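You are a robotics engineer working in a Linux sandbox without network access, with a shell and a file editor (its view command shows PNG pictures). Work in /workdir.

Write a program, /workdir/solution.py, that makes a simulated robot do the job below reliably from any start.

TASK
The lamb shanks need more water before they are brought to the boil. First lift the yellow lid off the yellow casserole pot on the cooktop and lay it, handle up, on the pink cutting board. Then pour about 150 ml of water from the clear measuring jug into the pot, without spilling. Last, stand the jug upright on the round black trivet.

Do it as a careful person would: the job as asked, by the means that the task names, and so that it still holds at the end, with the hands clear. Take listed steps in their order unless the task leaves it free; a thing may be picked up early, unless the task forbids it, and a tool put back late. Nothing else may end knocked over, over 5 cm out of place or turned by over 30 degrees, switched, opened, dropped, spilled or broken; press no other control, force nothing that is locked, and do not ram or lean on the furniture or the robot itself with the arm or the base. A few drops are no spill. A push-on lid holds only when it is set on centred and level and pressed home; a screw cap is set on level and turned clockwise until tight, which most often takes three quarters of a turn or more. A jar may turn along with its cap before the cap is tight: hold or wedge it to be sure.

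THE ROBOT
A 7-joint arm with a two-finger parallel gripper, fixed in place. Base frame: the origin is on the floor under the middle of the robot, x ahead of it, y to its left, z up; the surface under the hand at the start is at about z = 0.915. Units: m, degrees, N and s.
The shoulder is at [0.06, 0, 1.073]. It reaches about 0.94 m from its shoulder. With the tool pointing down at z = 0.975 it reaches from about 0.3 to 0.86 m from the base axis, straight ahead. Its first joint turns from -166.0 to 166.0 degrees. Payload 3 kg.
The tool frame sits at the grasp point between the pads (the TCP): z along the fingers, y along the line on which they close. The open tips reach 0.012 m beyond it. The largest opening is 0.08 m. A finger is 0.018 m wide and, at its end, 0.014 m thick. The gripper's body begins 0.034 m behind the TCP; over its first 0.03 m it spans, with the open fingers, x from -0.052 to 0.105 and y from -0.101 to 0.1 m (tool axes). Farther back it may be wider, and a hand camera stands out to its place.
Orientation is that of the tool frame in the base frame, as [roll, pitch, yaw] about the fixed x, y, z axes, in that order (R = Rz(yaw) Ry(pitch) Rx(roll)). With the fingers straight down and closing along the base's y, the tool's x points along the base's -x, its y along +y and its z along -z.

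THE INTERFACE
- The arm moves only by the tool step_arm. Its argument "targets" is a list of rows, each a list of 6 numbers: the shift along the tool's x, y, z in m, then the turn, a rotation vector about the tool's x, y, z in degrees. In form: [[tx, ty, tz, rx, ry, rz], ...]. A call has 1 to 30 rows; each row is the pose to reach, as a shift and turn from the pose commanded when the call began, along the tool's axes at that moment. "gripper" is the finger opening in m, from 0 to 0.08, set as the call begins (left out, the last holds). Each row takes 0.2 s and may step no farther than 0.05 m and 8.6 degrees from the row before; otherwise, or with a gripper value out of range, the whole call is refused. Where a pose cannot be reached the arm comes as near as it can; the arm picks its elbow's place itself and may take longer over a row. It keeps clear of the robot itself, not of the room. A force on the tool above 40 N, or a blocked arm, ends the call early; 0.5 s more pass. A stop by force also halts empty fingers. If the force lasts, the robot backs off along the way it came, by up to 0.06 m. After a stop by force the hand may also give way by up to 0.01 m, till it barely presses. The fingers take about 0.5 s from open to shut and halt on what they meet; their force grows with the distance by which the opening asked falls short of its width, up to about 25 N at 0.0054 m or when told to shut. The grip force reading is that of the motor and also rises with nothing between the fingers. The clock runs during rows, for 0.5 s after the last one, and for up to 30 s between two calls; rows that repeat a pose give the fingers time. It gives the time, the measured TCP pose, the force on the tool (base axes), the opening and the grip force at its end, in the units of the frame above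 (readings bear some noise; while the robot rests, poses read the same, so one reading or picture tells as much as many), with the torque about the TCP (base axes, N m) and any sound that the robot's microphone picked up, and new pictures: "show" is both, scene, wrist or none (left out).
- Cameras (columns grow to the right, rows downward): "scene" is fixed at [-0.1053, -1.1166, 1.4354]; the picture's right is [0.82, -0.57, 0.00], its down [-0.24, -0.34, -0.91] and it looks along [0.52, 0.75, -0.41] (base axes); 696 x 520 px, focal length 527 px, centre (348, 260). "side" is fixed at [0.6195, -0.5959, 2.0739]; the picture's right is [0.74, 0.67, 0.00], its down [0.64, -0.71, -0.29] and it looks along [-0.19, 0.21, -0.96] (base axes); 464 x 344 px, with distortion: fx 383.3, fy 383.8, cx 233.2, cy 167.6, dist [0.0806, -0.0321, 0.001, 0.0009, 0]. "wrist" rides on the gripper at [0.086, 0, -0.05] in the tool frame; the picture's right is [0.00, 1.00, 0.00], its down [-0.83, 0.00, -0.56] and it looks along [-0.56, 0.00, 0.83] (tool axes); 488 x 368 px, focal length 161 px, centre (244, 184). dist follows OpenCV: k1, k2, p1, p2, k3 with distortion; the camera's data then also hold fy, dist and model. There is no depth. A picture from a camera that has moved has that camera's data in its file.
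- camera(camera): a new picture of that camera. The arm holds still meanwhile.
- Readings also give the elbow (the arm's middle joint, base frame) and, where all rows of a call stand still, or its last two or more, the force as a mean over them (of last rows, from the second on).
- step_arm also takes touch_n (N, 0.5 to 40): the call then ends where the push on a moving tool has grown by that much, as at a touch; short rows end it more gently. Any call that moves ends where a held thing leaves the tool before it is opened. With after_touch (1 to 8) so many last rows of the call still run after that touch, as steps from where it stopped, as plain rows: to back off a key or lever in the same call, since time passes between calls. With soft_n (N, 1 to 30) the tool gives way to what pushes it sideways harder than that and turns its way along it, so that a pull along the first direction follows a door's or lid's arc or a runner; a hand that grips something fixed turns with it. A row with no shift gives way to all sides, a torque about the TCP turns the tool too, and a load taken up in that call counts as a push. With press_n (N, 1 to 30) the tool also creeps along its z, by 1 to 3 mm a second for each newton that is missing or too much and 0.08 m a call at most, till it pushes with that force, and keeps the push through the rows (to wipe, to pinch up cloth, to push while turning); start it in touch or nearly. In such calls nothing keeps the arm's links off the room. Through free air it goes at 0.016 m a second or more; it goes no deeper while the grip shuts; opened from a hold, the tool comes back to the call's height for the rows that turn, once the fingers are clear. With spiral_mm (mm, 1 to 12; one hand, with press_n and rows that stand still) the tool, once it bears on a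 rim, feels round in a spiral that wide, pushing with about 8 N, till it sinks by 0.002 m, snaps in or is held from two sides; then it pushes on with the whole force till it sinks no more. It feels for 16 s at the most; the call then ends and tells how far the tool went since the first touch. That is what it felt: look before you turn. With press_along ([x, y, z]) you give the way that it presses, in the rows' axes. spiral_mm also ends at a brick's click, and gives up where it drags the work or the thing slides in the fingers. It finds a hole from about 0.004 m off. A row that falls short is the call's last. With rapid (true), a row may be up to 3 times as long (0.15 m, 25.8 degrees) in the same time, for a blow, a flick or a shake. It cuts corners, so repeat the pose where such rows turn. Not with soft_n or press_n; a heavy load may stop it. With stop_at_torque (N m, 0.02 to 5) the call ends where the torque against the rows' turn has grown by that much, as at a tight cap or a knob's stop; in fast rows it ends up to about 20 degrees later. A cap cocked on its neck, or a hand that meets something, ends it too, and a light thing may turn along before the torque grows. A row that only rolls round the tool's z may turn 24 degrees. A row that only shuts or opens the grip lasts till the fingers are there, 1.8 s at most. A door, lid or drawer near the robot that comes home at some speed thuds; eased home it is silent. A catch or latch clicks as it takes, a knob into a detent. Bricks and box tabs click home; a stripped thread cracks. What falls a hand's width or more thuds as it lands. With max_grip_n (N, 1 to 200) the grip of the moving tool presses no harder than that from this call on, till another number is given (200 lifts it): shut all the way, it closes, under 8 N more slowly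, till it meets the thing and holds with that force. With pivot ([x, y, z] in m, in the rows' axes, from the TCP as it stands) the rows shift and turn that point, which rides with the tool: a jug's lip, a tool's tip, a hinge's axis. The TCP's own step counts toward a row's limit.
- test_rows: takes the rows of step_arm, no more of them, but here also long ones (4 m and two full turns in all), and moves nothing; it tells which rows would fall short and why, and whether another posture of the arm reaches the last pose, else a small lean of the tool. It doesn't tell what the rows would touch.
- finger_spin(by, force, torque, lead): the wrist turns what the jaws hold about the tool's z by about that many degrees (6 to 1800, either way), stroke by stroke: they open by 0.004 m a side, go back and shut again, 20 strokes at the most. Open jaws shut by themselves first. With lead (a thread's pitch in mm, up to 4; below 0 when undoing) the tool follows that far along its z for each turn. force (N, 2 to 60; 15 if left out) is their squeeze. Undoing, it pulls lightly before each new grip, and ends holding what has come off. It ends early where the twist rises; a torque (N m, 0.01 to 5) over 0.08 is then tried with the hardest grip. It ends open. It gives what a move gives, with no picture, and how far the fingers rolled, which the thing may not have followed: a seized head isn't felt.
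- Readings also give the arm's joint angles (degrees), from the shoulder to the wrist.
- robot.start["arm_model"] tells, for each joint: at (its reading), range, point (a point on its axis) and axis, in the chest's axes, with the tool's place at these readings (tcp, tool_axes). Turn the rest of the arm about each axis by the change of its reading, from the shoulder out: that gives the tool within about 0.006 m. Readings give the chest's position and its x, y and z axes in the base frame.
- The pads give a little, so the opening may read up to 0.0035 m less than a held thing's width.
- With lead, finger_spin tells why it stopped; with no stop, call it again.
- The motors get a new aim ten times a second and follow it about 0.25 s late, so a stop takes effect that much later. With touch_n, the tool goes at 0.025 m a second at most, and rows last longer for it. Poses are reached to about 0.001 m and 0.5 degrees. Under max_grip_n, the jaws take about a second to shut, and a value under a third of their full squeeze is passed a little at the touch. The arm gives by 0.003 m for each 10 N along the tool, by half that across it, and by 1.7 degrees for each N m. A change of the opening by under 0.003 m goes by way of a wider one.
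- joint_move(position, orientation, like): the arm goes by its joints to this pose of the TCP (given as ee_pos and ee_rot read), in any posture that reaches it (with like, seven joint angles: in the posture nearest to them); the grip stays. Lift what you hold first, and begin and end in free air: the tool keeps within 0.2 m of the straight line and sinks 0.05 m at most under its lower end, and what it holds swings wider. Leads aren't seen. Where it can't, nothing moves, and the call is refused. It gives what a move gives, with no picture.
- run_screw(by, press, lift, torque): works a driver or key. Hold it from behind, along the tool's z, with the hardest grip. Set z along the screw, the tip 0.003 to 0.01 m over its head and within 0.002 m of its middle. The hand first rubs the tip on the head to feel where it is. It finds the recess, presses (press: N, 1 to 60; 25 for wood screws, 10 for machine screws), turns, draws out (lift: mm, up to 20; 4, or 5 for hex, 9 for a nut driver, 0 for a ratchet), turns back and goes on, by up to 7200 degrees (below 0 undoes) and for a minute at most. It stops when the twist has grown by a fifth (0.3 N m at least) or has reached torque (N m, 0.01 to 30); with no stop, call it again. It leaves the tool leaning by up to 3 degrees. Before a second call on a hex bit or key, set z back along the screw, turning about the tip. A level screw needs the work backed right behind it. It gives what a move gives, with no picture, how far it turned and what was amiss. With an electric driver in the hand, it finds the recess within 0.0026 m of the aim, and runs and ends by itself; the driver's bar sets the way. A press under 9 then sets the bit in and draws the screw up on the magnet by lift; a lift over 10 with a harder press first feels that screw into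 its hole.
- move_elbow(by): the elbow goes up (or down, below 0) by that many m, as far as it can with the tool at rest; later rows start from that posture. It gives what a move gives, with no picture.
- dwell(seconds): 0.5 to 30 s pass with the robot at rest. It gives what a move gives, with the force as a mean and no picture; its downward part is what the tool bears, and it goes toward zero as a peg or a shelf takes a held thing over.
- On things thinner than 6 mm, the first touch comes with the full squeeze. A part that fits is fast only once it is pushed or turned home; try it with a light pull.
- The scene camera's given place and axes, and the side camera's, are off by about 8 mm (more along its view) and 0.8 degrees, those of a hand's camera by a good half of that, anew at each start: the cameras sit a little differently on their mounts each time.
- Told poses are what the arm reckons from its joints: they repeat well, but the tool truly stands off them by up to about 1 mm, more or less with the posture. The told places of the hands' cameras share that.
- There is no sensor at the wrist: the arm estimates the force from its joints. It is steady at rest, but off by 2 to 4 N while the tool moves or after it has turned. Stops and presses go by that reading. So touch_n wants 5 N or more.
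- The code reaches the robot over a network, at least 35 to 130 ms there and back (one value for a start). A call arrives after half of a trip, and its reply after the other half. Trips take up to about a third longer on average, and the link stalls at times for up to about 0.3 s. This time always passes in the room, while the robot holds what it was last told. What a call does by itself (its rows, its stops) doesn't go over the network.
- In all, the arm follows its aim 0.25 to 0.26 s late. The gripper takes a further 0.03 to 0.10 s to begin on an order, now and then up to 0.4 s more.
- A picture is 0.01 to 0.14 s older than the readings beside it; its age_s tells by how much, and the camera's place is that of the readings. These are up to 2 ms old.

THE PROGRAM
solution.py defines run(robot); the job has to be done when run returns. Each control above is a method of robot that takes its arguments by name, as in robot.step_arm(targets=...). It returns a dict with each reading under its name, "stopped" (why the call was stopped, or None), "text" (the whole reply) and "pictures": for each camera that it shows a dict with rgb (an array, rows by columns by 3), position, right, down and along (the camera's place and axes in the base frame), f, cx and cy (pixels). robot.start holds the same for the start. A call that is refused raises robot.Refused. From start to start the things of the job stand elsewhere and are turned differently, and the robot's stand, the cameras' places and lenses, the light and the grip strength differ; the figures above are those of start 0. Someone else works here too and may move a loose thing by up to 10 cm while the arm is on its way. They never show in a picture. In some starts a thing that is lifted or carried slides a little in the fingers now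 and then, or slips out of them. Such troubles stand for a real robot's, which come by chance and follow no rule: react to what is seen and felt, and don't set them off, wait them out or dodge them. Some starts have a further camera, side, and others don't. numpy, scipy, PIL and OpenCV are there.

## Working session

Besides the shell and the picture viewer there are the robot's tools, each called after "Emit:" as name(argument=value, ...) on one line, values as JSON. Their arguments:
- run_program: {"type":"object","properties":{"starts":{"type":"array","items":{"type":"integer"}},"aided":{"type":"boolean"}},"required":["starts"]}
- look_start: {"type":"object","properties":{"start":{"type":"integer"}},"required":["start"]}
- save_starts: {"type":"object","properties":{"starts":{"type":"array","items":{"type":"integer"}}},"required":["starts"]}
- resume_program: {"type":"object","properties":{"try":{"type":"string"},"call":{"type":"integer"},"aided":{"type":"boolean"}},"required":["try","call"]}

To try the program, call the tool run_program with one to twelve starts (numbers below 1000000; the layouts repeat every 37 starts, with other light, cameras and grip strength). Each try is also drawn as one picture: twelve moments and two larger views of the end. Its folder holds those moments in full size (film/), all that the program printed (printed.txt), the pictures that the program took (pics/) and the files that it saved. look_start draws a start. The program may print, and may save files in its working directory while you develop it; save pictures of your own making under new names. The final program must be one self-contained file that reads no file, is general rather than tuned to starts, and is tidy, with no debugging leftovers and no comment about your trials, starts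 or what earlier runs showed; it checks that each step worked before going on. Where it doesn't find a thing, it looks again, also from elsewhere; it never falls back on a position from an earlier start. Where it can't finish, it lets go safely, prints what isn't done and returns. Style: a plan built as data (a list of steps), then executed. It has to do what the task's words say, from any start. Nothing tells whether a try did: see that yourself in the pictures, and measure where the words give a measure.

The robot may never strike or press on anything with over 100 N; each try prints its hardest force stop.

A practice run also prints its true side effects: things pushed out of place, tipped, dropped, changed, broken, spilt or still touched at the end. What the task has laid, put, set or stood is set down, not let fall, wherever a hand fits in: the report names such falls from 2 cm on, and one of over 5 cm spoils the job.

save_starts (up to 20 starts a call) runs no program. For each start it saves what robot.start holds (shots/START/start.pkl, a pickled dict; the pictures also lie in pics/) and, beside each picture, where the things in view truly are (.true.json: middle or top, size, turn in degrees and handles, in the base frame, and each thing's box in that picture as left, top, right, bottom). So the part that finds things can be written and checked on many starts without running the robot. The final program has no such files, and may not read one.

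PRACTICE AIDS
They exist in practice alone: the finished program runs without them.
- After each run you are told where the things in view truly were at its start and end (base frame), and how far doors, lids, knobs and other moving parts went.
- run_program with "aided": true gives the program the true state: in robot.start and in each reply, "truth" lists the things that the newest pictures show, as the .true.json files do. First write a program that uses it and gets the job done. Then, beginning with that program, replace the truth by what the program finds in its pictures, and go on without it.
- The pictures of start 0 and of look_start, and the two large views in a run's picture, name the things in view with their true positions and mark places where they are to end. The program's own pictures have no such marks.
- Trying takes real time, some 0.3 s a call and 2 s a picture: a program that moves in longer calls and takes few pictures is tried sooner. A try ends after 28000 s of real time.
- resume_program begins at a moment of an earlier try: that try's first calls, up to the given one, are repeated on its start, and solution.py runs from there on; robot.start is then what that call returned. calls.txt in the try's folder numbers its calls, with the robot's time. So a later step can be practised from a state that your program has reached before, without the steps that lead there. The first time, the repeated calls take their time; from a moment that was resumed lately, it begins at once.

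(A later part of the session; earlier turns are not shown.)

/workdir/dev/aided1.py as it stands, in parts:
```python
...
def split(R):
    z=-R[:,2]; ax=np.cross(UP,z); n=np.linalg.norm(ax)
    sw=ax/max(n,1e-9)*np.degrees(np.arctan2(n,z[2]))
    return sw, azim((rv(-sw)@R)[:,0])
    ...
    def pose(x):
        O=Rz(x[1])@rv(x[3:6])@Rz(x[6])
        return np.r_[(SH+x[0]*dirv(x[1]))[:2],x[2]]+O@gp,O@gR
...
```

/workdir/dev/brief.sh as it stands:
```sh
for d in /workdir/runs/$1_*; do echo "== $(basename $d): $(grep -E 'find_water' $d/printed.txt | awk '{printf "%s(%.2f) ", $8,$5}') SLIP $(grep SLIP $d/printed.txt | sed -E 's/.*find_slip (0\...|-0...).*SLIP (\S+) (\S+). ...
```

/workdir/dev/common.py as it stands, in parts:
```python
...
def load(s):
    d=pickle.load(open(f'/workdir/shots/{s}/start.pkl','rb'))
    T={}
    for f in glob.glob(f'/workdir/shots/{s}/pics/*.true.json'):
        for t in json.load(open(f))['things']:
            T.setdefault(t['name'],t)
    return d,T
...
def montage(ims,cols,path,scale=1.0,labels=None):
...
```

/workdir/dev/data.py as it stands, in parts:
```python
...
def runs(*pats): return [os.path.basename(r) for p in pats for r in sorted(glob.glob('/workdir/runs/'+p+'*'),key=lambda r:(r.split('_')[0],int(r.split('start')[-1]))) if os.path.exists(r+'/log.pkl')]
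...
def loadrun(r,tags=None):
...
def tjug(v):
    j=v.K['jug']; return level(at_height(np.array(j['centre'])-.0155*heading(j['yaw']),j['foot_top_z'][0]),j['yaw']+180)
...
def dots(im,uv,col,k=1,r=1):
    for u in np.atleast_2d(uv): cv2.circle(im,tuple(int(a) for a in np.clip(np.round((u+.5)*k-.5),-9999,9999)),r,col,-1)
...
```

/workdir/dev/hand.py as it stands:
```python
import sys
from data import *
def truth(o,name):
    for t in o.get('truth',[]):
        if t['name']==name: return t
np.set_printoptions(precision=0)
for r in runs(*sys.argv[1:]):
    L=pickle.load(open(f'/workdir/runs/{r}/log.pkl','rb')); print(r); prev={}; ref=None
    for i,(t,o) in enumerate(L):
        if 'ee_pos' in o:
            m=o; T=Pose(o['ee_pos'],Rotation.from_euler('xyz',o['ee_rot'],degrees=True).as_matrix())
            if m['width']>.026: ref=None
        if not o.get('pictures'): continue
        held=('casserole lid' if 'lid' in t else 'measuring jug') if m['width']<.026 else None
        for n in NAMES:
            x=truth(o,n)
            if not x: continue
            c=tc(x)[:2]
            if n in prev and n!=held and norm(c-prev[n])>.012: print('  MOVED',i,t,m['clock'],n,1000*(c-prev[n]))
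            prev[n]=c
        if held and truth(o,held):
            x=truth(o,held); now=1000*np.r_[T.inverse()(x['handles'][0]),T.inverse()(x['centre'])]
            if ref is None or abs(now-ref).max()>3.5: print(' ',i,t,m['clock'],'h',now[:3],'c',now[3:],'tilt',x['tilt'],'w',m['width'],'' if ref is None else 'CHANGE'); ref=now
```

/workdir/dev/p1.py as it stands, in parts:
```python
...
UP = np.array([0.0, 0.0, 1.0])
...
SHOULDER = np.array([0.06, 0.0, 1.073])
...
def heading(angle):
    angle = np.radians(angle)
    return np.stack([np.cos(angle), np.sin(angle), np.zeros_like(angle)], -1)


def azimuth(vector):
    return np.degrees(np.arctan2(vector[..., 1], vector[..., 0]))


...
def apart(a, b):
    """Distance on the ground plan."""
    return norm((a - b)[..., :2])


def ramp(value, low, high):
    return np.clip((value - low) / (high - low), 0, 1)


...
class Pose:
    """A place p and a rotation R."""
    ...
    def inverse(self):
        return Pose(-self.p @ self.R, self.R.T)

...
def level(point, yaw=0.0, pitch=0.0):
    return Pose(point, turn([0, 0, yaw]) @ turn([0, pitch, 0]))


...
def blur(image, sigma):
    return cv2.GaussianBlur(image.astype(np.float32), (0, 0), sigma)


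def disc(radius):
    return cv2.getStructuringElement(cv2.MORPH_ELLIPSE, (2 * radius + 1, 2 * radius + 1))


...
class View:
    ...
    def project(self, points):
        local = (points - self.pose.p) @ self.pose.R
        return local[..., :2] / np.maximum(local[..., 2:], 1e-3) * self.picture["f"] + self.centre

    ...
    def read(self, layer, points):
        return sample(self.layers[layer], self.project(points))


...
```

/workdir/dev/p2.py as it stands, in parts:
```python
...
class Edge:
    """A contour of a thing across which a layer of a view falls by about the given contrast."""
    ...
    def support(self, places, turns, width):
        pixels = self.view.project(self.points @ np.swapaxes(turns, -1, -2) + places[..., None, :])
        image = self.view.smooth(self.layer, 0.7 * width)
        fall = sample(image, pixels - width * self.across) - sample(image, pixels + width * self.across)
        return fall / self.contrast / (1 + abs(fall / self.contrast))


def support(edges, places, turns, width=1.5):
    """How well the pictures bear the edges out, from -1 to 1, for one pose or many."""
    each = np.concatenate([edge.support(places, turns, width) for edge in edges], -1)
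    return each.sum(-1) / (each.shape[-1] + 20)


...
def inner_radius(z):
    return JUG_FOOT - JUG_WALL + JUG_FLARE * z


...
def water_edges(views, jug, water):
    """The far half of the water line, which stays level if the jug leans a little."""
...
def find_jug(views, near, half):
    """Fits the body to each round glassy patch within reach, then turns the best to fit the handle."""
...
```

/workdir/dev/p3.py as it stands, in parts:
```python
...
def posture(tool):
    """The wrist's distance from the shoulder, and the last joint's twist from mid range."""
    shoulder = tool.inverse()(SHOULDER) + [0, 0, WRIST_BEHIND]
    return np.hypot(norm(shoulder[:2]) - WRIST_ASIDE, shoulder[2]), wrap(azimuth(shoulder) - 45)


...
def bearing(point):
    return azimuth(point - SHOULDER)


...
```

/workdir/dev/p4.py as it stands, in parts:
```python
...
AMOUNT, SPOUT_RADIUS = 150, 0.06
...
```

Emit:
run_program(starts=[1,7,14,16,18,21,26,30], aided=true)

```text
start 1: the program ran to its end; ended at 258 s after 123 calls; force stops 0; side effects: water jug tipped; spilled 143 ml or g; water jug is still touched; something was spilt; picture: runs/015_start1/film.png
truly, at the start (base frame, m): casserole lid middle [0.728, -0.159, 1.06], turned -119.0 degrees; pink cutting board middle [0.615, -0.509, 0.922], turned -108.0 degrees; measuring jug middle [0.38, -0.464, 0.987], turned -94.0 degrees; casserole pot middle [0.721, -0.116, 0.97], turned -105.0 degrees; trivet top [0.332, -0.836, 0.933], turned -177.0 degrees
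truly, at the end (base frame, m): casserole lid middle [0.616, -0.51, 0.966], turned -67.0 degrees; pink cutting board middle [0.615, -0.509, 0.922], turned -108.0 degrees; measuring jug middle [0.501, -0.019, 1.213], turned -95.0 degrees; casserole pot middle [0.721, -0.116, 0.97], turned -105.0 degrees; trivet top [0.332, -0.836, 0.933], turned -177.0 degrees; onion wedge middle [0.649, -0.116, 0.969], turned 44.0 degrees; onion wedge middle [0.662, -0.065, 0.97], turned 71.0 degrees; onion wedge middle [0.715, -0.07, 0.981], turned -148.0 degrees; lamb shank middle [0.676, -0.142, 0.952], turned -101.0 degrees; lamb shank middle [0.739, -0.039, 0.956], turned 162.0 degrees; back right burner knob middle [0.324, -0.08, 0.848], turned to 0.0 degrees (shut 0.0, open 190.0); lamb shank middle [0.744, -0.159, 0.952], turned 76.0 degrees; front right burner knob middle [0.324, -0.18, 0.848], turned to 0.0 degrees (shut 0.0, open 190.0)
truly, parts that move: front right burner knob turns from 0 (shut) to 190 (open) degrees: 0 at the start, 0 to 0 on the way, 0 at the end; back right burner knob turns from 0 (shut) to 190 (open) degrees: 0 at the start, 0 to 0 on the way, 0 at the end; top kitchen unit drawer slides from 0 (shut) to 635 (open) mm: 0 at the start, 0 to 0 on the way, 0 at the end; oven dial turns from 0 (shut) to 240 (open) degrees: 0 at the start, 0 to 0 on the way, 0 at the end; back left burner knob turns from 0 (shut) to 190 (open) degrees: 0 at the start, 0 to 0 on the way, 0 at the end

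start 7: the program ran to its end; ended at 422 s after 200 calls; force stops 0; side effects: none; picture: runs/015_start7/film.png
truly, at the start (base frame, m): casserole lid middle [0.45, 0.579, 1.06], turned -74.0 degrees; pink cutting board middle [0.782, 0.443, 0.922], turned 140.0 degrees; measuring jug middle [0.576, 0.128, 0.987], turned 45.0 degrees; casserole pot middle [0.415, 0.604, 0.97], turned -60.0 degrees; trivet top [0.637, -0.152, 0.933], turned 20.0 degrees; onion wedge middle [0.364, 0.554, 0.969], turned 89.0 degrees
truly, at the end (base frame, m): casserole lid middle [0.755, 0.411, 0.966], turned -148.0 degrees; pink cutting board middle [0.782, 0.443, 0.922], turned 140.0 degrees; measuring jug middle [0.57, 0.134, 0.987], turned 35.0 degrees; casserole pot middle [0.415, 0.604, 0.97], turned -60.0 degrees; trivet top [0.637, -0.152, 0.933], turned 20.0 degrees; mushroom gills middle [0.808, 0.048, 0.958], turned -25.0 degrees; mushroom gills middle [0.819, 0.063, 0.958], turned -25.0 degrees; mushroom gills middle [0.803, 0.029, 0.958], turned -25.0 degrees; mushroom gills middle [0.832, 0.067, 0.958], turned -25.0 degrees; mushroom gills middle [0.809, 0.017, 0.958], turned -25.0 degrees; mushroom stem middle [0.834, 0.035, 0.969], turned -25.0 degrees; mushroom gills middle [0.852, 0.058, 0.958], turned -25.0 degrees; portobello mushroom middle [0.834, 0.035, 0.951], turned -25.0 degrees; mushroom gills middle [0.828, 0.007, 0.958], turned -25.0 degrees; top kitchen unit drawer middle [0.597, 0.164, 0.79], slid to 0.0 (shut 0.0, open 0.635); mushroom gills middle [0.864, 0.048, 0.958], turned -25.0 degrees
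truly, parts that move: top kitchen unit drawer slides from 0 (shut) to 635 (open) mm: 0 at the start, 0 to 0 on the way, 0 at the end; back right burner knob turns from 0 (shut) to 190 (open) degrees: 0 at the start, 0 to 0 on the way, 0 at the end; front right burner knob turns from 0 (shut) to 190 (open) degrees: 0 at the start, 0 to 0 on the way, 0 at the end

start 14: the program ran to its end; ended at 237 s after 113 calls; force stops 0; side effects: water jug tipped; spilled 135 ml or g; water jug is still touched; something was spilt; picture: runs/015_start14/film.png
truly, at the start (base frame, m): casserole lid middle [0.209, 0.728, 1.06], turned -29.0 degrees; pink cutting board middle [0.539, 0.722, 0.922], turned -115.0 degrees; measuring jug middle [0.373, 0.461, 0.987], turned -174.0 degrees; casserole pot middle [0.166, 0.721, 0.97], turned -15.0 degrees; trivet top [0.744, 0.388, 0.933], turned 81.0 degrees
truly, at the end (base frame, m): casserole lid middle [0.539, 0.721, 0.966], turned -156.0 degrees; pink cutting board middle [0.539, 0.722, 0.922], turned -115.0 degrees; measuring jug middle [0.076, 0.499, 1.213], turned -5.0 degrees; casserole pot middle [0.166, 0.721, 0.97], turned -15.0 degrees; trivet top [0.744, 0.388, 0.933], turned 81.0 degrees; onion wedge middle [0.12, 0.715, 0.981], turned -58.0 degrees; lamb shank middle [0.089, 0.739, 0.956], turned -108.0 degrees; back right burner knob middle [0.13, 0.324, 0.848], turned to 0.0 degrees (shut 0.0, open 190.0)
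truly, parts that move: front right burner knob turns from 0 (shut) to 190 (open) degrees: 0 at the start, 0 to 0 on the way, 0 at the end; back right burner knob turns from 0 (shut) to 190 (open) degrees: 0 at the start, 0 to 0 on the way, 0 at the end; top kitchen unit drawer slides from 0 (shut) to 635 (open) mm: 0 at the start, 0 to 0 on the way, 0 at the end; oven dial turns from 0 (shut) to 240 (open) degrees: 0 at the start, 0 to 0 on the way, 0 at the end; back left burner knob turns from 0 (shut) to 190 (open) degrees: 0 at the start, 0 to 0 on the way, 0 at the end

start 16: the program ran to its end; ended at 454 s after 208 calls; force stops 0; side effects: none; picture: runs/015_start16/film.png
truly, at the start (base frame, m): casserole lid middle [0.678, -0.159, 1.06], turned -119.0 degrees; pink cutting board middle [0.769, -0.554, 0.922], turned 170.0 degrees; measuring jug middle [0.363, -0.33, 0.987], turned -112.0 degrees; casserole pot middle [0.671, -0.117, 0.97], turned -105.0 degrees; trivet top [0.318, -0.794, 0.933], turned 154.0 degrees
truly, at the end (base frame, m): casserole lid middle [0.754, -0.559, 0.966], turned -51.0 degrees; pink cutting board middle [0.769, -0.554, 0.922], turned 170.0 degrees; measuring jug middle [0.366, -0.339, 0.987], turned -117.0 degrees; casserole pot middle [0.671, -0.117, 0.97], turned -105.0 degrees; trivet top [0.318, -0.794, 0.933], turned 154.0 degrees; front right burner knob middle [0.274, -0.18, 0.848], turned to 0.0 degrees (shut 0.0, open 190.0); top kitchen unit drawer middle [0.488, -0.556, 0.79], slid to 0.0 (shut 0.0, open 0.635); lamb shank middle [0.694, -0.159, 0.952], turned 76.0 degrees; back right burner knob middle [0.274, -0.08, 0.848], turned to 0.0 degrees (shut 0.0, open 190.0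)
truly, parts that move: front right burner knob turns from 0 (shut) to 190 (open) degrees: 0 at the start, 0 to 0 on the way, 0 at the end; back right burner knob turns from 0 (shut) to 190 (open) degrees: 0 at the start, 0 to 0 on the way, 0 at the end; top kitchen unit drawer slides from 0 (shut) to 635 (open) mm: 0 at the start, 0 to 0 on the way, 0 at the end; second kitchen unit drawer slides from 0 (shut) to 635 (open) mm: 0 at the start, 0 to 0 on the way, 0 at the end; oven dial turns from 0 (shut) to 240 (open) degrees: 0 at the start, 0 to 0 on the way, 0 at the end

start 18: the program ran to its end; ended at 223 s after 113 calls; force stops 0; side effects: water jug tipped; spilled 145 ml or g; water jug is still touched; something was spilt; picture: runs/015_start18/film.png
truly, at the start (base frame, m): casserole lid middle [0.678, -0.209, 1.06], turned -119.0 degrees; pink cutting board middle [0.774, -0.529, 0.922], turned -13.0 degrees; measuring jug middle [0.398, -0.397, 0.987], turned 44.0 degrees; casserole pot middle [0.671, -0.166, 0.97], turned -105.0 degrees; trivet top [0.263, -0.664, 0.933], turned -150.0 degrees; front right burner knob middle [0.274, -0.23, 0.848], turned to 0.0 degrees (shut 0.0, open 190.0); back right burner knob middle [0.274, -0.13, 0.848], turned to 0.0 degrees (shut 0.0, open 190.0); lamb shank middle [0.626, -0.192, 0.952], turned -101.0 degrees
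truly, at the end (base frame, m): casserole lid middle [0.768, -0.526, 0.966], turned -54.0 degrees; pink cutting board middle [0.774, -0.529, 0.922], turned -13.0 degrees; measuring jug middle [0.457, -0.049, 1.213], turned -116.0 degrees; casserole pot middle [0.671, -0.166, 0.97], turned -105.0 degrees; trivet top [0.263, -0.664, 0.933], turned -150.0 degrees; lamb shank middle [0.689, -0.089, 0.956], turned 162.0 degrees; back right burner knob middle [0.274, -0.13, 0.848], turned to 0.0 degrees (shut 0.0, open 190.0)
truly, parts that move: front right burner knob turns from 0 (shut) to 190 (open) degrees: 0 at the start, 0 to 0 on the way, 0 at the end; back right burner knob turns from 0 (shut) to 190 (open) degrees: 0 at the start, 0 to 0 on the way, 0 at the end; top kitchen unit drawer slides from 0 (shut) to 635 (open) mm: 0 at the start, 0 to 0 on the way, 0 at the end; second kitchen unit drawer slides from 0 (shut) to 635 (open) mm: 0 at the start, 0 to 0 on the way, 0 at the end; oven dial turns from 0 (shut) to 240 (open) degrees: 0 at the start, 0 to 0 on the way, 0 at the end

start 21: the program ran to its end; ended at 729 s after 387 calls; force stops 0; side effects: water jug tipped; spilled 294 ml or g; something was spilt; picture: runs/015_start21/film.png
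truly, at the start (base frame, m): casserole lid middle [0.678, -0.159, 1.06], turned -119.0 degrees; pink cutting board middle [0.716, -0.516, 0.922], turned -73.0 degrees; measuring jug middle [0.479, -0.492, 0.987], turned 68.0 degrees; casserole pot middle [0.671, -0.117, 0.97], turned -105.0 degrees; trivet top [0.281, -0.796, 0.933], turned 160.0 degrees
truly, at the end (base frame, m): casserole lid middle [0.719, -0.516, 0.966], turned 156.0 degrees; pink cutting board middle [0.716, -0.516, 0.922], turned -73.0 degrees; measuring jug middle [0.38, -0.018, 0.963], turned 121.0 degrees; casserole pot middle [0.671, -0.117, 0.97], turned -105.0 degrees; trivet top [0.281, -0.796, 0.933], turned 160.0 degrees; onion wedge middle [0.599, -0.116, 0.969], turned 44.0 degrees; lamb shank middle [0.694, -0.159, 0.952], turned 76.0 degrees; lamb shank middle [0.626, -0.142, 0.952], turned -101.0 degrees; onion wedge middle [0.665, -0.07, 0.981], turned -148.0 degrees; onion wedge middle [0.613, -0.065, 0.969], turned 71.0 degrees; lamb shank middle [0.689, -0.04, 0.956], turned 162.0 degrees
truly, parts that move: front right burner knob turns from 0 (shut) to 190 (open) degrees: 0 at the start, 0 to 0 on the way, -0 at the end; back right burner knob turns from 0 (shut) to 190 (open) degrees: 0 at the start, 0 to 0 on the way, 0 at the end; oven dial turns from 0 (shut) to 240 (open) degrees: 0 at the start, 0 to 0 on the way, 0 at the end

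start 26: the program ran to its end; ended at 323 s after 143 calls; force stops 0; side effects: water jug tipped; spilled 138 ml or g; water jug is still touched; something was spilt; picture: runs/015_start26/film.png
truly, at the start (base frame, m): casserole lid middle [0.678, -0.159, 1.06], turned -119.0 degrees; pink cutting board middle [0.554, -0.462, 0.922], turned -168.0 degrees; measuring jug middle [0.284, -0.379, 0.987], turned -156.0 degrees; casserole pot middle [0.671, -0.117, 0.97], turned -105.0 degrees; trivet top [0.246, -0.815, 0.933], turned -100.0 degrees
truly, at the end (base frame, m): casserole lid middle [0.552, -0.464, 0.966], turned 83.0 degrees; pink cutting board middle [0.554, -0.462, 0.922], turned -168.0 degrees; measuring jug middle [0.451, -0.017, 1.213], turned -96.0 degrees; casserole pot middle [0.671, -0.117, 0.97], turned -105.0 degrees; trivet top [0.246, -0.815, 0.933], turned -100.0 degrees; onion wedge middle [0.665, -0.07, 0.981], turned -149.0 degrees; lamb shank middle [0.689, -0.04, 0.956], turned 162.0 degrees; back right burner knob middle [0.274, -0.08, 0.848], turned to 0.0 degrees (shut 0.0, open 190.0)
truly, parts that move: back right burner knob turns from 0 (shut) to 190 (open) degrees: 0 at the start, 0 to 0 on the way, 0 at the end; front right burner knob turns from 0 (shut) to 190 (open) degrees: 0 at the start, 0 to 0 on the way, 0 at the end; top kitchen unit drawer slides from 0 (shut) to 635 (open) mm: 0 at the start, 0 to 0 on the way, 0 at the end; second kitchen unit drawer slides from 0 (shut) to 635 (open) mm: 0 at the start, 0 to 0 on the way, 0 at the end; oven dial turns from 0 (shut) to 240 (open) degrees: 0 at the start, 0 to 0 on the way, 0 at the end; back left burner knob turns from 0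 (shut) to 190 (open) degrees: 0 at the start, 0 to 0 on the way, 0 at the end

start 30: the program ran to its end; ended at 214 s after 114 calls; force stops 0; side effects: water jug tipped; spilled 140 ml or g; water jug is still touched; something was spilt; picture: runs/015_start30/film.png
truly, at the start (base frame, m): casserole lid middle [0.45, 0.721, 1.06], turned -74.0 degrees; pink cutting board middle [0.74, 0.403, 0.922], turned -160.0 degrees; measuring jug middle [0.333, 0.366, 0.987], turned 91.0 degrees; casserole pot middle [0.415, 0.746, 0.97], turned -60.0 degrees; trivet top [0.557, 0.038, 0.933], turned 131.0 degrees
truly, at the end (base frame, m): casserole lid middle [0.713, 0.416, 0.966], turned -121.0 degrees; pink cutting board middle [0.74, 0.403, 0.922], turned -160.0 degrees; measuring jug middle [0.281, 0.577, 1.212], turned -51.0 degrees; casserole pot middle [0.415, 0.746, 0.97], turned -60.0 degrees; trivet top [0.557, 0.038, 0.933], turned 131.0 degrees; onion wedge middle [0.364, 0.695, 0.969], turned 89.0 degrees; onion wedge middle [0.338, 0.741, 0.97], turned 116.0 degrees; lamb shank middle [0.401, 0.696, 0.952], turned -56.0 degrees; onion wedge middle [0.378, 0.774, 0.981], turned -103.0 degrees; lamb shank middle [0.462, 0.732, 0.952], turned 121.0 degrees; front right burner knob middle [0.179, 0.42, 0.848], turned to 0.0 degrees (shut 0.0, open 190.0); back right burner knob middle [0.109, 0.49, 0.848], turned to 0.0 degrees (shut 0.0, open 190.0); lamb shank middle [0.373, 0.813, 0.956], turned -153.0 degrees
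truly, parts that move: front right burner knob turns from 0 (shut) to 190 (open) degrees: 0 at the start, 0 to 0 on the way, 0 at the end; back right burner knob turns from 0 (shut) to 190 (open) degrees: 0 at the start, 0 to 0 on the way, 0 at the end; top kitchen unit drawer slides from 0 (shut) to 635 (open) mm: 0 at the start, 0 to 0 on the way, 0 at the end; oven dial turns from 0 (shut) to 240 (open) degrees: 0 at the start, 0 to 0 on the way, 0 at the end
```

```bash
cd /workdir/dev; sh brief.sh 015; python3 hand.py 015 | grep -E 'start|MOVED|CHANGE'
```

```text
== 015_start1: 311(0.57) 150(0.47) 165(0.45) 164(0.47)  SLIP 0.33:-2,2 0.32:-2,2 0.53:-2,0 0.46:-0,-0 0.59:-0,-0 0.49:-2,0 0.53:2,0 
Poured about 146 ml.
== 015_start14: 295(0.41) 140(0.46) 152(0.60) 149(0.59)  SLIP 0.16:2,4 0.16:0,4 0.62:-0,2 0.37:2,-2 0.56:2,0 0.58:0,-0 0.56:0,-0 
Poured about 144 ml.
== 015_start16: 344(0.30) 347(0.32) 351(0.30) 294(0.27) 290(0.27) 281(0.30)  SLIP 0.47:2,-0 0.41:-0,2 0.53:2,0 0.38:6,-0 0.52:4,0 0.37:8,0 0.51:2,0 0.36:8,-0 0.55:-2,0 0.46:2,-0 0.55:-4,-0 0.44:-2,-0 0.55:-4,-0 0.45:2,0 
Could not pour the water into the pot: a pose is out of reach
Could not pour the water into the pot: a pose is out of reach
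Could not pour the water into the pot: a pose is out of reach
Could not pour the water into the pot: a pose is out of reach
Could not pour the water into the pot: a pose is out of reach
Could not pour the water into the pot: a pose is out of reach
Not done: pour the water into the pot; stand the jug on the trivet; make sure of the jug and the amount; take the hand clear; dump
== 015_start18: 312(0.49) 155(0.50) 161(0.66) 159(0.66)  SLIP 0.51:2,0 0.44:2,-0 0.58:2,0 0.61:2,0 0.61:2,2 0.53:-6,0 0.56:0,0 
Poured about 152 ml.
== 015_start21: 308(0.57) 384(0.18)  SLIP 0.21:-2,2 0.18:-4,4 0.57:-0,0 0.23:30,2 0.21:22,8 
Could not stand the jug on the trivet: stopped in row 8: the held thing left the tool; the commanded pose is now the measured one
Could not pick up the jug: the jug is not to be seen
Could not pick up the jug: the jug is not to be seen
Could not pick up the jug: the jug is not to be seen
Could not pick up the jug: the jug is not to be seen
Could not pick up the jug: the jug is not to be seen
Could not pick up the jug: the jug is not to be seen
Not done: pick up the jug; pour the water into the pot; stand the jug on the trivet; make sure of the jug and the amount; take the hand clear; dump
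== 015_start26: 308(0.57) 294(0.58) 128(0.49) 144(0.45) 140(0.46)  SLIP 0.35:-0,0 0.25:0,0 0.38:-2,-0 0.40:16,-2 0.48:-0,-2 0.42:4,-2 0.58:-0,0 0.54:0,0 0.50:-0,-0 
Could not pour the water into the pot: the jug has slid in the fingers
Poured about 149 ml.
== 015_start30: 306(0.58) 131(0.39) 158(0.58) 155(0.58)  SLIP 0.17:2,-2 0.14:-0,-0 0.43:6,2 0.49:-0,0 0.45:0,0 0.44:-0,-0 0.43:-2,0 
Poured about 149 ml.
== 015_start7: 306(0.53) 306(0.54) 303(0.55) 300(0.54) 297(0.53) 297(0.52)  SLIP 0.25:-2,2 0.24:-2,2 0.41:-0,-2 0.46:-0,-2 0.41:-0,0 0.52:-2,-0 0.42:0,0 0.51:-2,-0 0.39:-0,-0 0.54:-2,-0 0.42:-0,-0 0.55:-2,0 0.46:-0,0 0.54:-2,-0 
Could not pour the water into the pot: a pose is out of reach
Could not pour the water into the pot: a pose is out of reach
Could not pour the water into the pot: a pose is out of reach
Could not pour the water into the pot: a pose is out of reach
Could not pour the water into the pot: a pose is out of reach
Could not pour the water into the pot: a pose is out of reach
Not done: pour the water into the pot; stand the jug on the trivet; make sure of the jug and the amount; take the hand clear; dump
015_start1
015_start7
  MOVED 77 pick_up_jug.locate 141.1 measuring jug [ 304. -255.]
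  MOVED 102 pick_up_jug.locate 198.6 measuring jug [ 302. -256.]
  MOVED 127 pick_up_jug.locate 256.1 measuring jug [ 301. -255.]
  MOVED 152 pick_up_jug.locate 314.0 measuring jug [ 300. -253.]
  MOVED 177 pick_up_jug.locate 371.3 measuring jug [ 300. -251.]
015_start14
  MOVED 43 check_lid.locate 75.8 casserole lid [17. 24.]
015_start16
  MOVED 46 check_lid.locate 79.9 casserole lid [ 20. -16.]
  MOVED 85 pick_up_jug.locate 161.3 measuring jug [ -42. -280.]
  MOVED 110 pick_up_jug.locate 220.8 measuring jug [ -44. -283.]
  MOVED 135 pick_up_jug.locate 280.1 measuring jug [ -44. -284.]
  MOVED 160 pick_up_jug.locate 339.0 measuring jug [ -43. -285.]
  MOVED 185 pick_up_jug.locate 398.1 measuring jug [ -43. -287.]
015_start18
  MOVED 42 check_lid.locate 72.1 casserole lid [ 17. -13.]
015_start21
  69 pour.check_grip 120.2 h [44. 35. 72.] c [ -2. -29.  89.] tilt 10 w 0.0032 CHANGE
  72 pour.has_moved 127.7 h [34. 26. 84.] c [-11. -39.  85.] tilt 50 w 0.0026 CHANGE
  78 pour.check_grip 145.3 h [41. 45. 70.] c [ -7. -16.  94.] tilt 20 w 0.0035 CHANGE
  MOVED 84 pick_up_jug.locate 152.1 measuring jug [-62.  27.]
015_start26
  MOVED 80 pick_up_jug.locate 156.1 measuring jug [-125. -332.]
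015_start30
```

```bash
cd /workdir/dev
for s in 7 16; do grep -B4 -m1 "out of reach" ../runs/015_start$s/printed.txt | cut -c1-210; done; grep -A14 'pick_up_jug.take fit_jug' ../runs/015_start21/printed.txt | cut -c1-210;  grep -E 'find_jug|find_water' ../runs/015_start16/printed.txt | cut -c1-120; cat > t21.py <<'E'
from data import *
ims=[]
V=loadrun('015_start16',['pick_up_jug.locate'])
for v in V[:3]:
    j=tjug(v); im=cv2.resize(v.picture['rgb'],None,fx=3,fy=3)
    for e in water_edges([v],j,.0437): dots(im,v.project(j(e.points[::4])),(255,0,0),3)
    u=(3*v.project(j.p+.05*UP)).astype(int); ims.append(im[u[1]-184:u[1]+184,u[0]-244:u[0]+244])
for v in loadrun('015_start21',['pick_up_jug.check_grip','pour.check_grip']): ims.append(v.picture['rgb'])
montage(ims,3,'/tmp/m.png')
E
python3 t21.py
```

```text
@ 63 pick_up_jug.check_grip find_slip 0.4135 [0.5694 0.1181 0.9639] y-135.0 t2.0 SLIP -0 -2 0.2s
# 64 pour.convey t 107.8 [0.2291, 0.3991, 1.0812] [176.1, 0.6, 61.8] F [-1.2, 1.4, -3.3] w 0.0027 31.9 q [90, -21, -20, 138, -12, 64, -165]   
@ 65 pour.check_grip find_slip 0.4608 [0.2805 0.375  0.9621] y-60.1 t1.4 SLIP -0 -2 0.2s
# 66 pour.convey t 111.6 [0.224, 0.4606, 1.1983] [-134.0, -26.0, 49.4] F [1.9, -0.6, -3.7] w 0.0027 32.1 q [111, -40, -43, 143, 20, 33, -187]   
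# 67 pour.convey t 114.1 [0.3129, 0.616, 1.1993] [-133.6, -25.7, 49.3] F [1.4, -0.9, -3.8] w 0.0027 31.4 q [164, -34, -90, 110, 9, 35, -183]  ['out of reach, approached as far as the arm can'] 
@ 71 pick_up_jug.check_grip find_slip 0.5365 [ 0.366  -0.3174  0.9618] y69.1 t0.3 SLIP 2 0 0.2s
# 72 pour.convey t 131.1 [0.3789, -0.0617, 1.0829] [176.0, 0.1, -36.8] F [2.2, 4.9, -7.3] w 0.003 34.2 q [129, 50, -144, 152, 24, 74, -176]   
# 73 pour.convey t 134.5 [0.3893, -0.0116, 1.0818] [176.2, -0.1, 16.5] F [2.4, 5.5, -7.2] w 0.003 33.8 q [158, 44, -160, 155, 11, 66, -209]   
@ 74 pour.check_grip find_slip 0.3893 [ 0.4057 -0.0661  0.9566] y-105.5 t0.2 SLIP 6 -0 0.2s
# 75 pour.convey t 135.9 [0.3918, -0.0083, 1.0943] [178.3, -3.2, 16.6] F [1.3, 5.9, -8.0] w 0.003 34.2 q [160, 45, -164, 154, 12, 66, -209]  ['out of reach, approached as far as the arm can'] 
@ 63 pick_up_jug.take fit_jug 0.6022 [ 0.4731 -0.5042  0.9168] y-112.2 t0.0  0.0s
# 64 pick_up_jug.take t 109.7 [0.5201, -0.472, 1.0351] [-176.0, 0.0, 125.8] F [-1.3, 1.3, -0.3] w 0.0275 0.0 q [-33, 22, -14, 95, 1, 65, 8]   
# 65 pick_up_jug.take t 111.0 [0.5198, -0.4721, 1.0353] [-176.0, 0.0, 125.8] F [-2.3, 1.1, 0.0] w 0.0029 26.7 q [-33, 22, -14, 95, 1, 65, 8]   
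# 66 pick_up_jug.take t 113.8 [0.5197, -0.4712, 1.0837] [-176.4, 0.0, 125.8] F [0.8, 1.7, -4.9] w 0.0029 27.3 q [-33, 20, -14, 90, 1, 71, 8]   
@ 67 pick_up_jug.check_grip find_slip 0.572 [ 0.4742 -0.504   0.9643] y-112.2 t0.4 SLIP -0 0 0.2s
# 68 pour.convey t 120.2 [0.45, -0.0269, 1.0825] [-175.9, -0.2, 132.5] F [-0.7, 1.9, 0.1] w 0.0032 26.9 q [-15, -27, 11, 143, 2, 66, 42]   
@ 69 pour.check_grip find_slip 0.2315 [ 0.4089 -0.0698  0.9337] y-105.4 t1.8 SLIP 30 2 0.2s
# 70 pour.convey t 124.8 [0.4909, 0.0089, 1.1979] [134.1, -25.5, 144.7] F [-0.4, 1.9, -5.5] w 0.0026 27.3 q [-3, -25, -14, 133, 46, 79, 18]   
# 71 pour.convey t 127.7 [0.7258, -0.0361, 1.1982] [133.2, -26.2, 144.9] F [0.7, 1.6, -2.7] w 0.0026 26.6 q [-5, 20, -15, 83, 57, 88, 20]   
@ 72 pour.has_moved find_pot 0.3473 [ 0.6705 -0.1163  0.915 ] y73.1 t0.0  0.2s
# 73 pour t 131.0 [0.7207, -0.0545, 1.1874] [121.3, -28.9, 150.4] F [1.1, 2.2, -2.2] w 0.0026 27.3 q [-9, 21, -14, 87, 66, 92, 13]   
# 74 pour t 135.9 [0.7199, -0.0592, 1.1837] [117.2, -29.8, 152.6] F [0.3, 1.1, -3.4] w 0.0026 26.9 q [-11, 21, -14, 88, 69, 93, 11]   
# 75 pour t 138.7 [0.7256, -0.0353, 1.199] [133.7, -25.7, 144.8] F [0.6, 1.8, -3.8] w 0.0026 26.8 q [-5, 19, -15, 83, 56, 88, 20]   
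# 76 pour.convey t 141.7 [0.491, 0.0088, 1.1973] [134.5, -25.5, 144.5] F [0.5, 2.5, -4.8] w 0.0026 26.9 q [-4, -25, -13, 133, 46, 79, 18]   
# 77 pour.convey t 145.3 [0.4533, -0.0252, 1.0946] [-177.0, 0.6, 132.8] F [5.3, 4.8, 19.2] w 0.0035 26.7 q [-15, -28, 11, 142, 3, 67, 41]   
@ 17 survey.search find_jug 0.568 [ 0.3668 -0.3171  0.9167] y68.2 t0.0  0.9s
@ 64 pick_up_jug.locate find_jug 0.6287 [ 0.366  -0.3169  0.9163] y69.1 t0.0  0.4s
@ 64 pick_up_jug.gauge find_water 0.3002 0.049 ML 344 0.0s
@ 89 pick_up_jug.locate find_jug 0.6356 [ 0.368  -0.3185  0.9165] y68.3 t0.0  0.4s
@ 89 pick_up_jug.gauge find_water 0.3174 0.0494 ML 347 0.0s
@ 114 pick_up_jug.locate find_jug 0.6477 [ 0.3687 -0.3212  0.9162] y67.5 t0.0  0.4s
@ 114 pick_up_jug.gauge find_water 0.2986 0.0498 ML 351 0.0s
@ 139 pick_up_jug.locate find_jug 0.6431 [ 0.3687 -0.3229  0.9164] y67.0 t0.0  0.4s
@ 139 pick_up_jug.gauge find_water 0.271 0.0426 ML 294 0.0s
@ 164 pick_up_jug.locate find_jug 0.6244 [ 0.3694 -0.3238  0.9162] y65.9 t0.0  0.4s
@ 164 pick_up_jug.gauge find_water 0.2749 0.0422 ML 290 0.0s
@ 189 pick_up_jug.locate find_jug 0.6337 [ 0.3695 -0.3252  0.9167] y65.1 t0.0  0.4s
@ 189 pick_up_jug.gauge find_water 0.2967 0.041 ML 281 0.0s
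```

View /tmp/m.png

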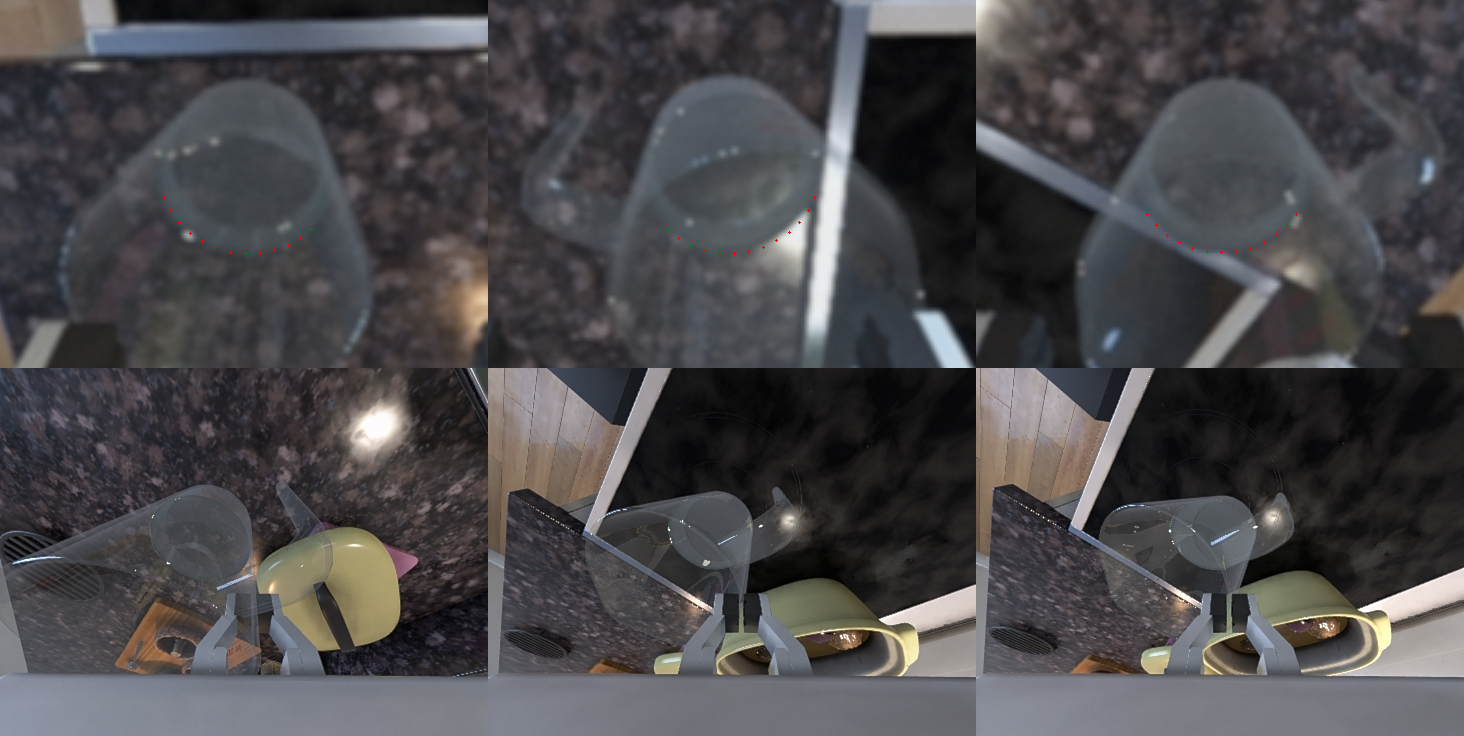

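```bash
cd /workdir/dev; cat kin.py; python3 - <<'E'
from data import *
L=pickle.load(open('/workdir/runs/015_start16/log.pkl','rb'))
print([j['range'] for j in L[0][1]['arm_model']['joints']] if 'joints' in L[0][1]['arm_model'] else L[0][1]['arm_model'].keys())
def show(r,a,b):
    L=pickle.load(open(f'/workdir/runs/{r}/log.pkl','rb')); print(r)
    for i,(t,o) in enumerate(L):
        if a<=i<b and 'ee_pos' in o:
            T=Pose(o['ee_pos'],Rotation.from_euler('xyz',o['ee_rot'],degrees=True).as_matrix())
            print(i,t[-12:],'r%.2f b%.0f tw%.0f'%(apart(T.p,SHOULDER),bearing(T.p),posture(T)[1]),[round(q) for q in o['joint angles']],'%.2f'%o['elbow'][2])
show('015_start16',48,76); show('014_start0',76,92)
for r in runs('014','015'):
    L=pickle.load(open(f'/workdir/runs/{r}/log.pkl','rb')); d={}
    for t,o in L[1:]:
        if 'ee_pos' in o: k=t.split('.')[0][:9]; d[k]=max(d.get(k,0),abs(round(o['joint angles'][2])))
    print(r,list(d.values()))
print(list(d))
E
```

```text
import numpy as np, cv2
from scipy.spatial.transform import Rotation as Rot
class Kin:
    def __init__(s,start):
        m=start['arm_model']; s.at=np.radians(m['at']); s.lim=np.radians(m['range'])
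        c=np.array(start['chest position'])
        s.pt=np.array(m['point'])+c; s.ax=np.array(m['axis']); s.ax/=np.linalg.norm(s.ax,axis=1)[:,None]
        s.tcp=np.array(m['tcp'])+c; s.R=Rot.from_matrix(np.array(m['tool_axes']).T).as_matrix()
    def fk(s,q):
        R=np.eye(3);t=np.zeros(3);P=[];A=[]
        for i in range(7):
            P.append(R@s.pt[i]+t);A.append(R@s.ax[i])
            Q=cv2.Rodrigues(s.ax[i]*(q[i]-s.at[i]))[0]
            t=t+R@(s.pt[i]-Q@s.pt[i]);R=R@Q
        return R@s.tcp+t,R@s.R,np.array(P),np.array(A)
    def ik(s,q,p,R,n=30,centre=0):
        q=np.array(q,float)
        for k in range(n):
            p0,R0,P,A=s.fk(q)
            e=np.r_[p-p0,0.3*cv2.Rodrigues(R@R0.T)[0].ravel()]
            if np.linalg.norm(e)<2e-4 and not centre: break
            J=np.r_[np.cross(A,p0-P).T,0.3*A.T]
            Ji=J.T@np.linalg.inv(J@J.T+1e-4*np.eye(6))
            dq=Ji@e
            if centre and k<n-5:
                u=(q-s.lim.mean(1))/(np.ptp(s.lim,axis=1)/2)
                dq+=(np.eye(7)-Ji@J)@(-centre*u**3)
            dq*=min(1,0.3/max(abs(dq).max(),1e-9))
            q=np.clip(q+dq,s.lim[:,0],s.lim[:,1])
        return q,np.linalg.norm(e)
    def margin(s,q): return np.degrees(np.minimum(q-s.lim[:,0],s.lim[:,1]-q).min())
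dict_keys(['at', 'range', 'point', 'axis', 'slides', 'tcp', 'tool_axes'])
015_start16
49 rivet.locate r0.50 b-13 tw-69 [35, -3, -48, 96, 3, 99, 22] 1.39
51 rivet.locate r0.50 b-21 tw-21 [33, -3, -50, 96, -6, 100, -18] 1.39
53 rivet.locate r0.58 b-5 tw-88 [33, 20, -53, 76, 22, 104, 28] 1.35
55 rivet.locate r0.55 b-12 tw-40 [32, 13, -50, 82, 8, 103, -10] 1.37
57 rivet.locate r0.67 b-72 tw-45 [-50, 48, -53, 44, 34, 114, -12] 1.25
59 p_jug.locate r0.44 b-39 tw-99 [64, 38, -122, 123, 36, 92, 21] 1.35
61 p_jug.locate r0.44 b-52 tw9 [75, 27, -132, 125, 10, 80, -62] 1.38
63 p_jug.locate r0.48 b-47 tw124 [94, 25, -144, 132, 16, 57, -181] 1.39
65 _up_jug.take r0.49 b-50 tw16 [67, 18, -123, 120, 16, 75, -74] 1.39
66 _up_jug.take r0.49 b-50 tw16 [66, 17, -121, 124, 17, 70, -74] 1.39
68 _up_jug.take r0.49 b-50 tw16 [65, 13, -118, 130, 15, 61, -72] 1.39
69 _up_jug.take r0.49 b-50 tw16 [65, 13, -117, 130, 15, 61, -72] 1.39
70 _up_jug.take r0.49 b-50 tw16 [66, 18, -121, 126, 18, 68, -75] 1.39
72 pour.convey r0.32 b-11 tw109 [129, 50, -144, 152, 24, 74, -176] 1.33
73 pour.convey r0.33 b-2 tw154 [158, 44, -160, 155, 11, 66, -209] 1.35
75 pour.convey r0.33 b-1 tw153 [160, 45, -164, 154, 12, 66, -209] 1.35
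014_start0
76 _up_jug.take r0.47 b-58 tw-2 [-29, -10, -30, 134, -2, 58, -41] 1.40
77 _up_jug.take r0.47 b-58 tw-2 [-29, -10, -30, 134, -2, 58, -41] 1.40
78 _up_jug.take r0.47 b-58 tw-1 [-29, -14, -29, 130, -4, 65, -40] 1.40
80 pour.convey r0.34 b-18 tw91 [3, -39, -18, 151, -14, 71, -122] 1.37
81 pour.convey r0.33 b-2 tw154 [27, -45, -24, 154, -22, 69, -180] 1.35
83 pour.convey r0.37 b4 tw141 [43, -61, -46, 148, 7, 57, -192] 1.28
84 pour.convey r0.61 b-2 tw150 [91, -50, -83, 107, -2, 59, -194] 1.28
86 pour r0.61 b-4 tw152 [90, -65, -81, 110, -6, 55, -193] 1.22
87 pour r0.60 b-4 tw153 [89, -67, -81, 111, -5, 54, -195] 1.21
88 pour r0.61 b-2 tw150 [93, -56, -81, 106, -10, 60, -188] 1.26
89 pour.convey r0.37 b4 tw141 [53, -72, -52, 148, -9, 57, -179] 1.22
90 pour.convey r0.33 b-2 tw154 [40, -50, -34, 153, -31, 74, -172] 1.33
014_start0 [34, 9, 3, 9, 9, 20, 37, 83, 34, 22, 1]
014_start2 [16, 9, 4, 18, 21, 27, 32, 7, 6, 36, 23]
014_start24 [38, 23, 22, 33, 42, 67, 114, 117, 123, 54]
015_start1 [16, 20, 19, 16, 23, 26, 90, 40, 24, 2, 52, 70]
015_start7 [24, 26, 25, 25, 48, 102, 90, 65]
015_start14 [20, 20, 22, 29, 31, 43, 57, 15, 27, 25, 51, 72]
015_start16 [25, 14, 29, 48, 53, 145, 164, 161]
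015_start18 [34, 30, 38, 52, 62, 126, 141, 84, 51, 22, 29, 59]
015_start21 [18, 13, 3, 9, 23, 155, 15, 3, 147]
015_start26 [18, 34, 34, 31, 43, 22, 83, 10, 37, 24, 2, 45, 68]
015_start30 [18, 12, 12, 12, 27, 29, 21, 29, 34, 15, 3, 75]
['survey', 'pick_up_l', 'lay_lid', 'check_lid', 'find_pot_', 'pick_up_j', 'pour', 'stand_jug', 'check_jug', 'clear_awa', 'carry', '']
```

```bash
cd /workdir/dev
cat > t22.py <<'E'
from data import *
D=[]
for r in runs('013','014','015'):
    V=loadrun(r,['jugview','pick_up_jug.locate','check_jug.locate']); V=[v for v in V if v.K['jug']['tilt']==0]
    for k in range(0,len(V),3):
        W=V[k:k+3]
        if k>=6 and r=='015_start7': continue
        s,j=find_jug(W,tjug(W[0]).p,.1); D.append((r,W,j))
for r,W,j in D:
    for v in W:
        g=blur(v.layers['grey'],.7); v.layers['tint']=blur(v.layers['veil'],.7)/(g+10)*90; v.layers['blue']=v.rgb@np.float32([-1,.85,.15])
def we(views,jug,water,layer,lo,hi,c,mask):
    E=[]
    for view in views:
        way=heading(azimuth(jug.inverse()(view.pose.p))+np.arange(lo,hi,2.6)); P=way*inner_radius(water)+water*UP
        e=Edge(view,jug,(P,way),layer,c); s=e.support(jug.p,jug.R,1.5)
        if mask:
            if 'glare' not in view.layers: view.layers['glare']=cv2.dilate(view.layers['grey'],disc(2))-cv2.erode(view.layers['grey'],disc(2))
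            s=s*ramp(view.read('glare',jug(e.points)),mask*2,mask)
        E.append(s)
    return np.concatenate(E).sum()/170
Z=np.arange(.01,.08,.0004)
var={'veil':[('veil',115,245,3,0)],'wide':[('veil',90,270,3,0)],'mask':[('veil',100,260,3,30)],'tint':[('tint',100,260,3,0)],'blue':[('blue',100,260,3,0)],'tintm':[('tint',100,260,3,30)],'near':[('veil',-60,60,-3,0)],'both':[('veil',100,260,3,30),('veil',-60,60,-3,30)]}
R={k:[] for k in var}
for r,W,j in D:
    for k,a in var.items():
        S=np.array([sum(we(W,j,z,*b) for b in a) for z in Z]); i=S.argmax(); R[k].append((Z[i]*1000,S[i],S[abs(Z-Z[i])>.007].max()/S[i]))
full=np.array([j.p[2]<.925 for r,W,j in D])
for k in var:
    A=np.array(R[k]); z=A[full,0]; print(k,'%.1f sd %.2f [%.1f %.1f] score min %.2f med %.2f rival max %.2f'%(np.median(z),z.std(),z.min(),z.max(),A[:,1].min(),np.median(A[:,1]),A[:,2].max()),np.round(A[~full,0],1))
print([r for r,W,j in D if j.p[2]>.925])
E
python3 t22.py; python3 - <<'E'
from data import *
L=pickle.load(open('/workdir/runs/015_start16/log.pkl','rb')); print(L[0][1]['arm_model']['range'])
for r in runs('014_start2','015_start14','015_start30','015_start18'):
    L=pickle.load(open(f'/workdir/runs/{r}/log.pkl','rb')); i=[k for k,(t,o) in enumerate(L) if t=='pour'][1]
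    print(r,*[[round(q) for q in L[k][1]['joint angles']] for k in (i-6,i-4,i)])
E
```

```text
veil 44.0 sd 2.18 [38.0 50.0] score min 0.27 med 0.55 rival max 0.91 [25.2 22.8 27.2 26.  25.6 24.  23.6 25.2 24.8 22.8 21.6 24.8 24.4]
wide 44.0 sd 1.41 [39.2 48.4] score min 0.38 med 0.73 rival max 0.97 [25.6 24.  27.6 26.  26.  24.8 24.8 26.4 26.  22.8 22.8 25.6 25.2]
mask 44.0 sd 1.39 [41.2 47.2] score min 0.39 med 0.60 rival max 0.98 [25.2 25.2 28.  26.4 25.6 26.4 25.6 29.6 29.2 22.8 22.8 28.  25.6]
tint 45.2 sd 0.55 [43.6 46.4] score min 0.29 med 0.61 rival max 0.83 [26.4 24.4 28.  28.8 28.  26.  25.6 27.6 27.2 25.6 24.4 28.4 27.2]
blue 45.2 sd 0.61 [43.2 46.0] score min 0.31 med 0.65 rival max 0.84 [26.  23.6 27.2 28.8 28.  25.2 25.2 26.8 26.4 25.2 24.  27.2 26.4]
tintm 45.6 sd 0.70 [44.0 46.8] score min 0.28 med 0.53 rival max 0.81 [27.6 26.  28.8 26.8 28.  27.6 26.8 30.4 29.6 24.8 24.  30.8 29.6]
near 73.6 sd 9.24 [46.4 79.6] score min -0.09 med -0.04 rival max 2.63 [18.  79.6 24.  17.2 18.  27.6 25.6 71.2 71.2 15.6 15.6 60.  79.6]
both 45.2 sd 1.48 [42.8 49.6] score min 0.28 med 0.55 rival max 0.92 [25.2 26.  27.2 24.8 24.4 26.8 26.  30.4 29.6 21.2 21.6 29.6 26.4]
['014_start0', '014_start2', '014_start24', '015_start1', '015_start1', '015_start14', '015_start14', '015_start18', '015_start18', '015_start26', '015_start26', '015_start30', '015_start30']
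[[-164.0, 164.0], [-99.0, 99.0], [-164.0, 164.0], [6.0, 174.0], [-164.0, 164.0], [-33.0, 179.0], [-209.0, 119.0]]
014_start2 [36, 1, -1, 116, -4, 65, -160] [42, -8, -9, 122, 57, 37, -203] [8, 35, 28, 76, 57, 34, -209]
014_start24 [20, -28, -20, 143, -13, 67, 55] [39, -39, -46, 136, 25, 65, 35] [108, -40, -110, 90, 31, 71, 27]
015_start14 [29, -14, 55, 125, 9, 65, 36] [36, -7, 36, 115, 56, 84, 15] [50, 48, 41, 57, 38, 81, 30]
015_start30 [86, 2, -14, 114, -4, 64, -168] [86, -6, -19, 118, 56, 44, -208] [49, 39, 21, 66, 57, 47, -209]
015_start18 [103, 53, -122, 139, 39, 81, 5] [107, 29, -141, 128, 62, 103, 3] [114, -35, -125, 84, 39, 80, 22]
```

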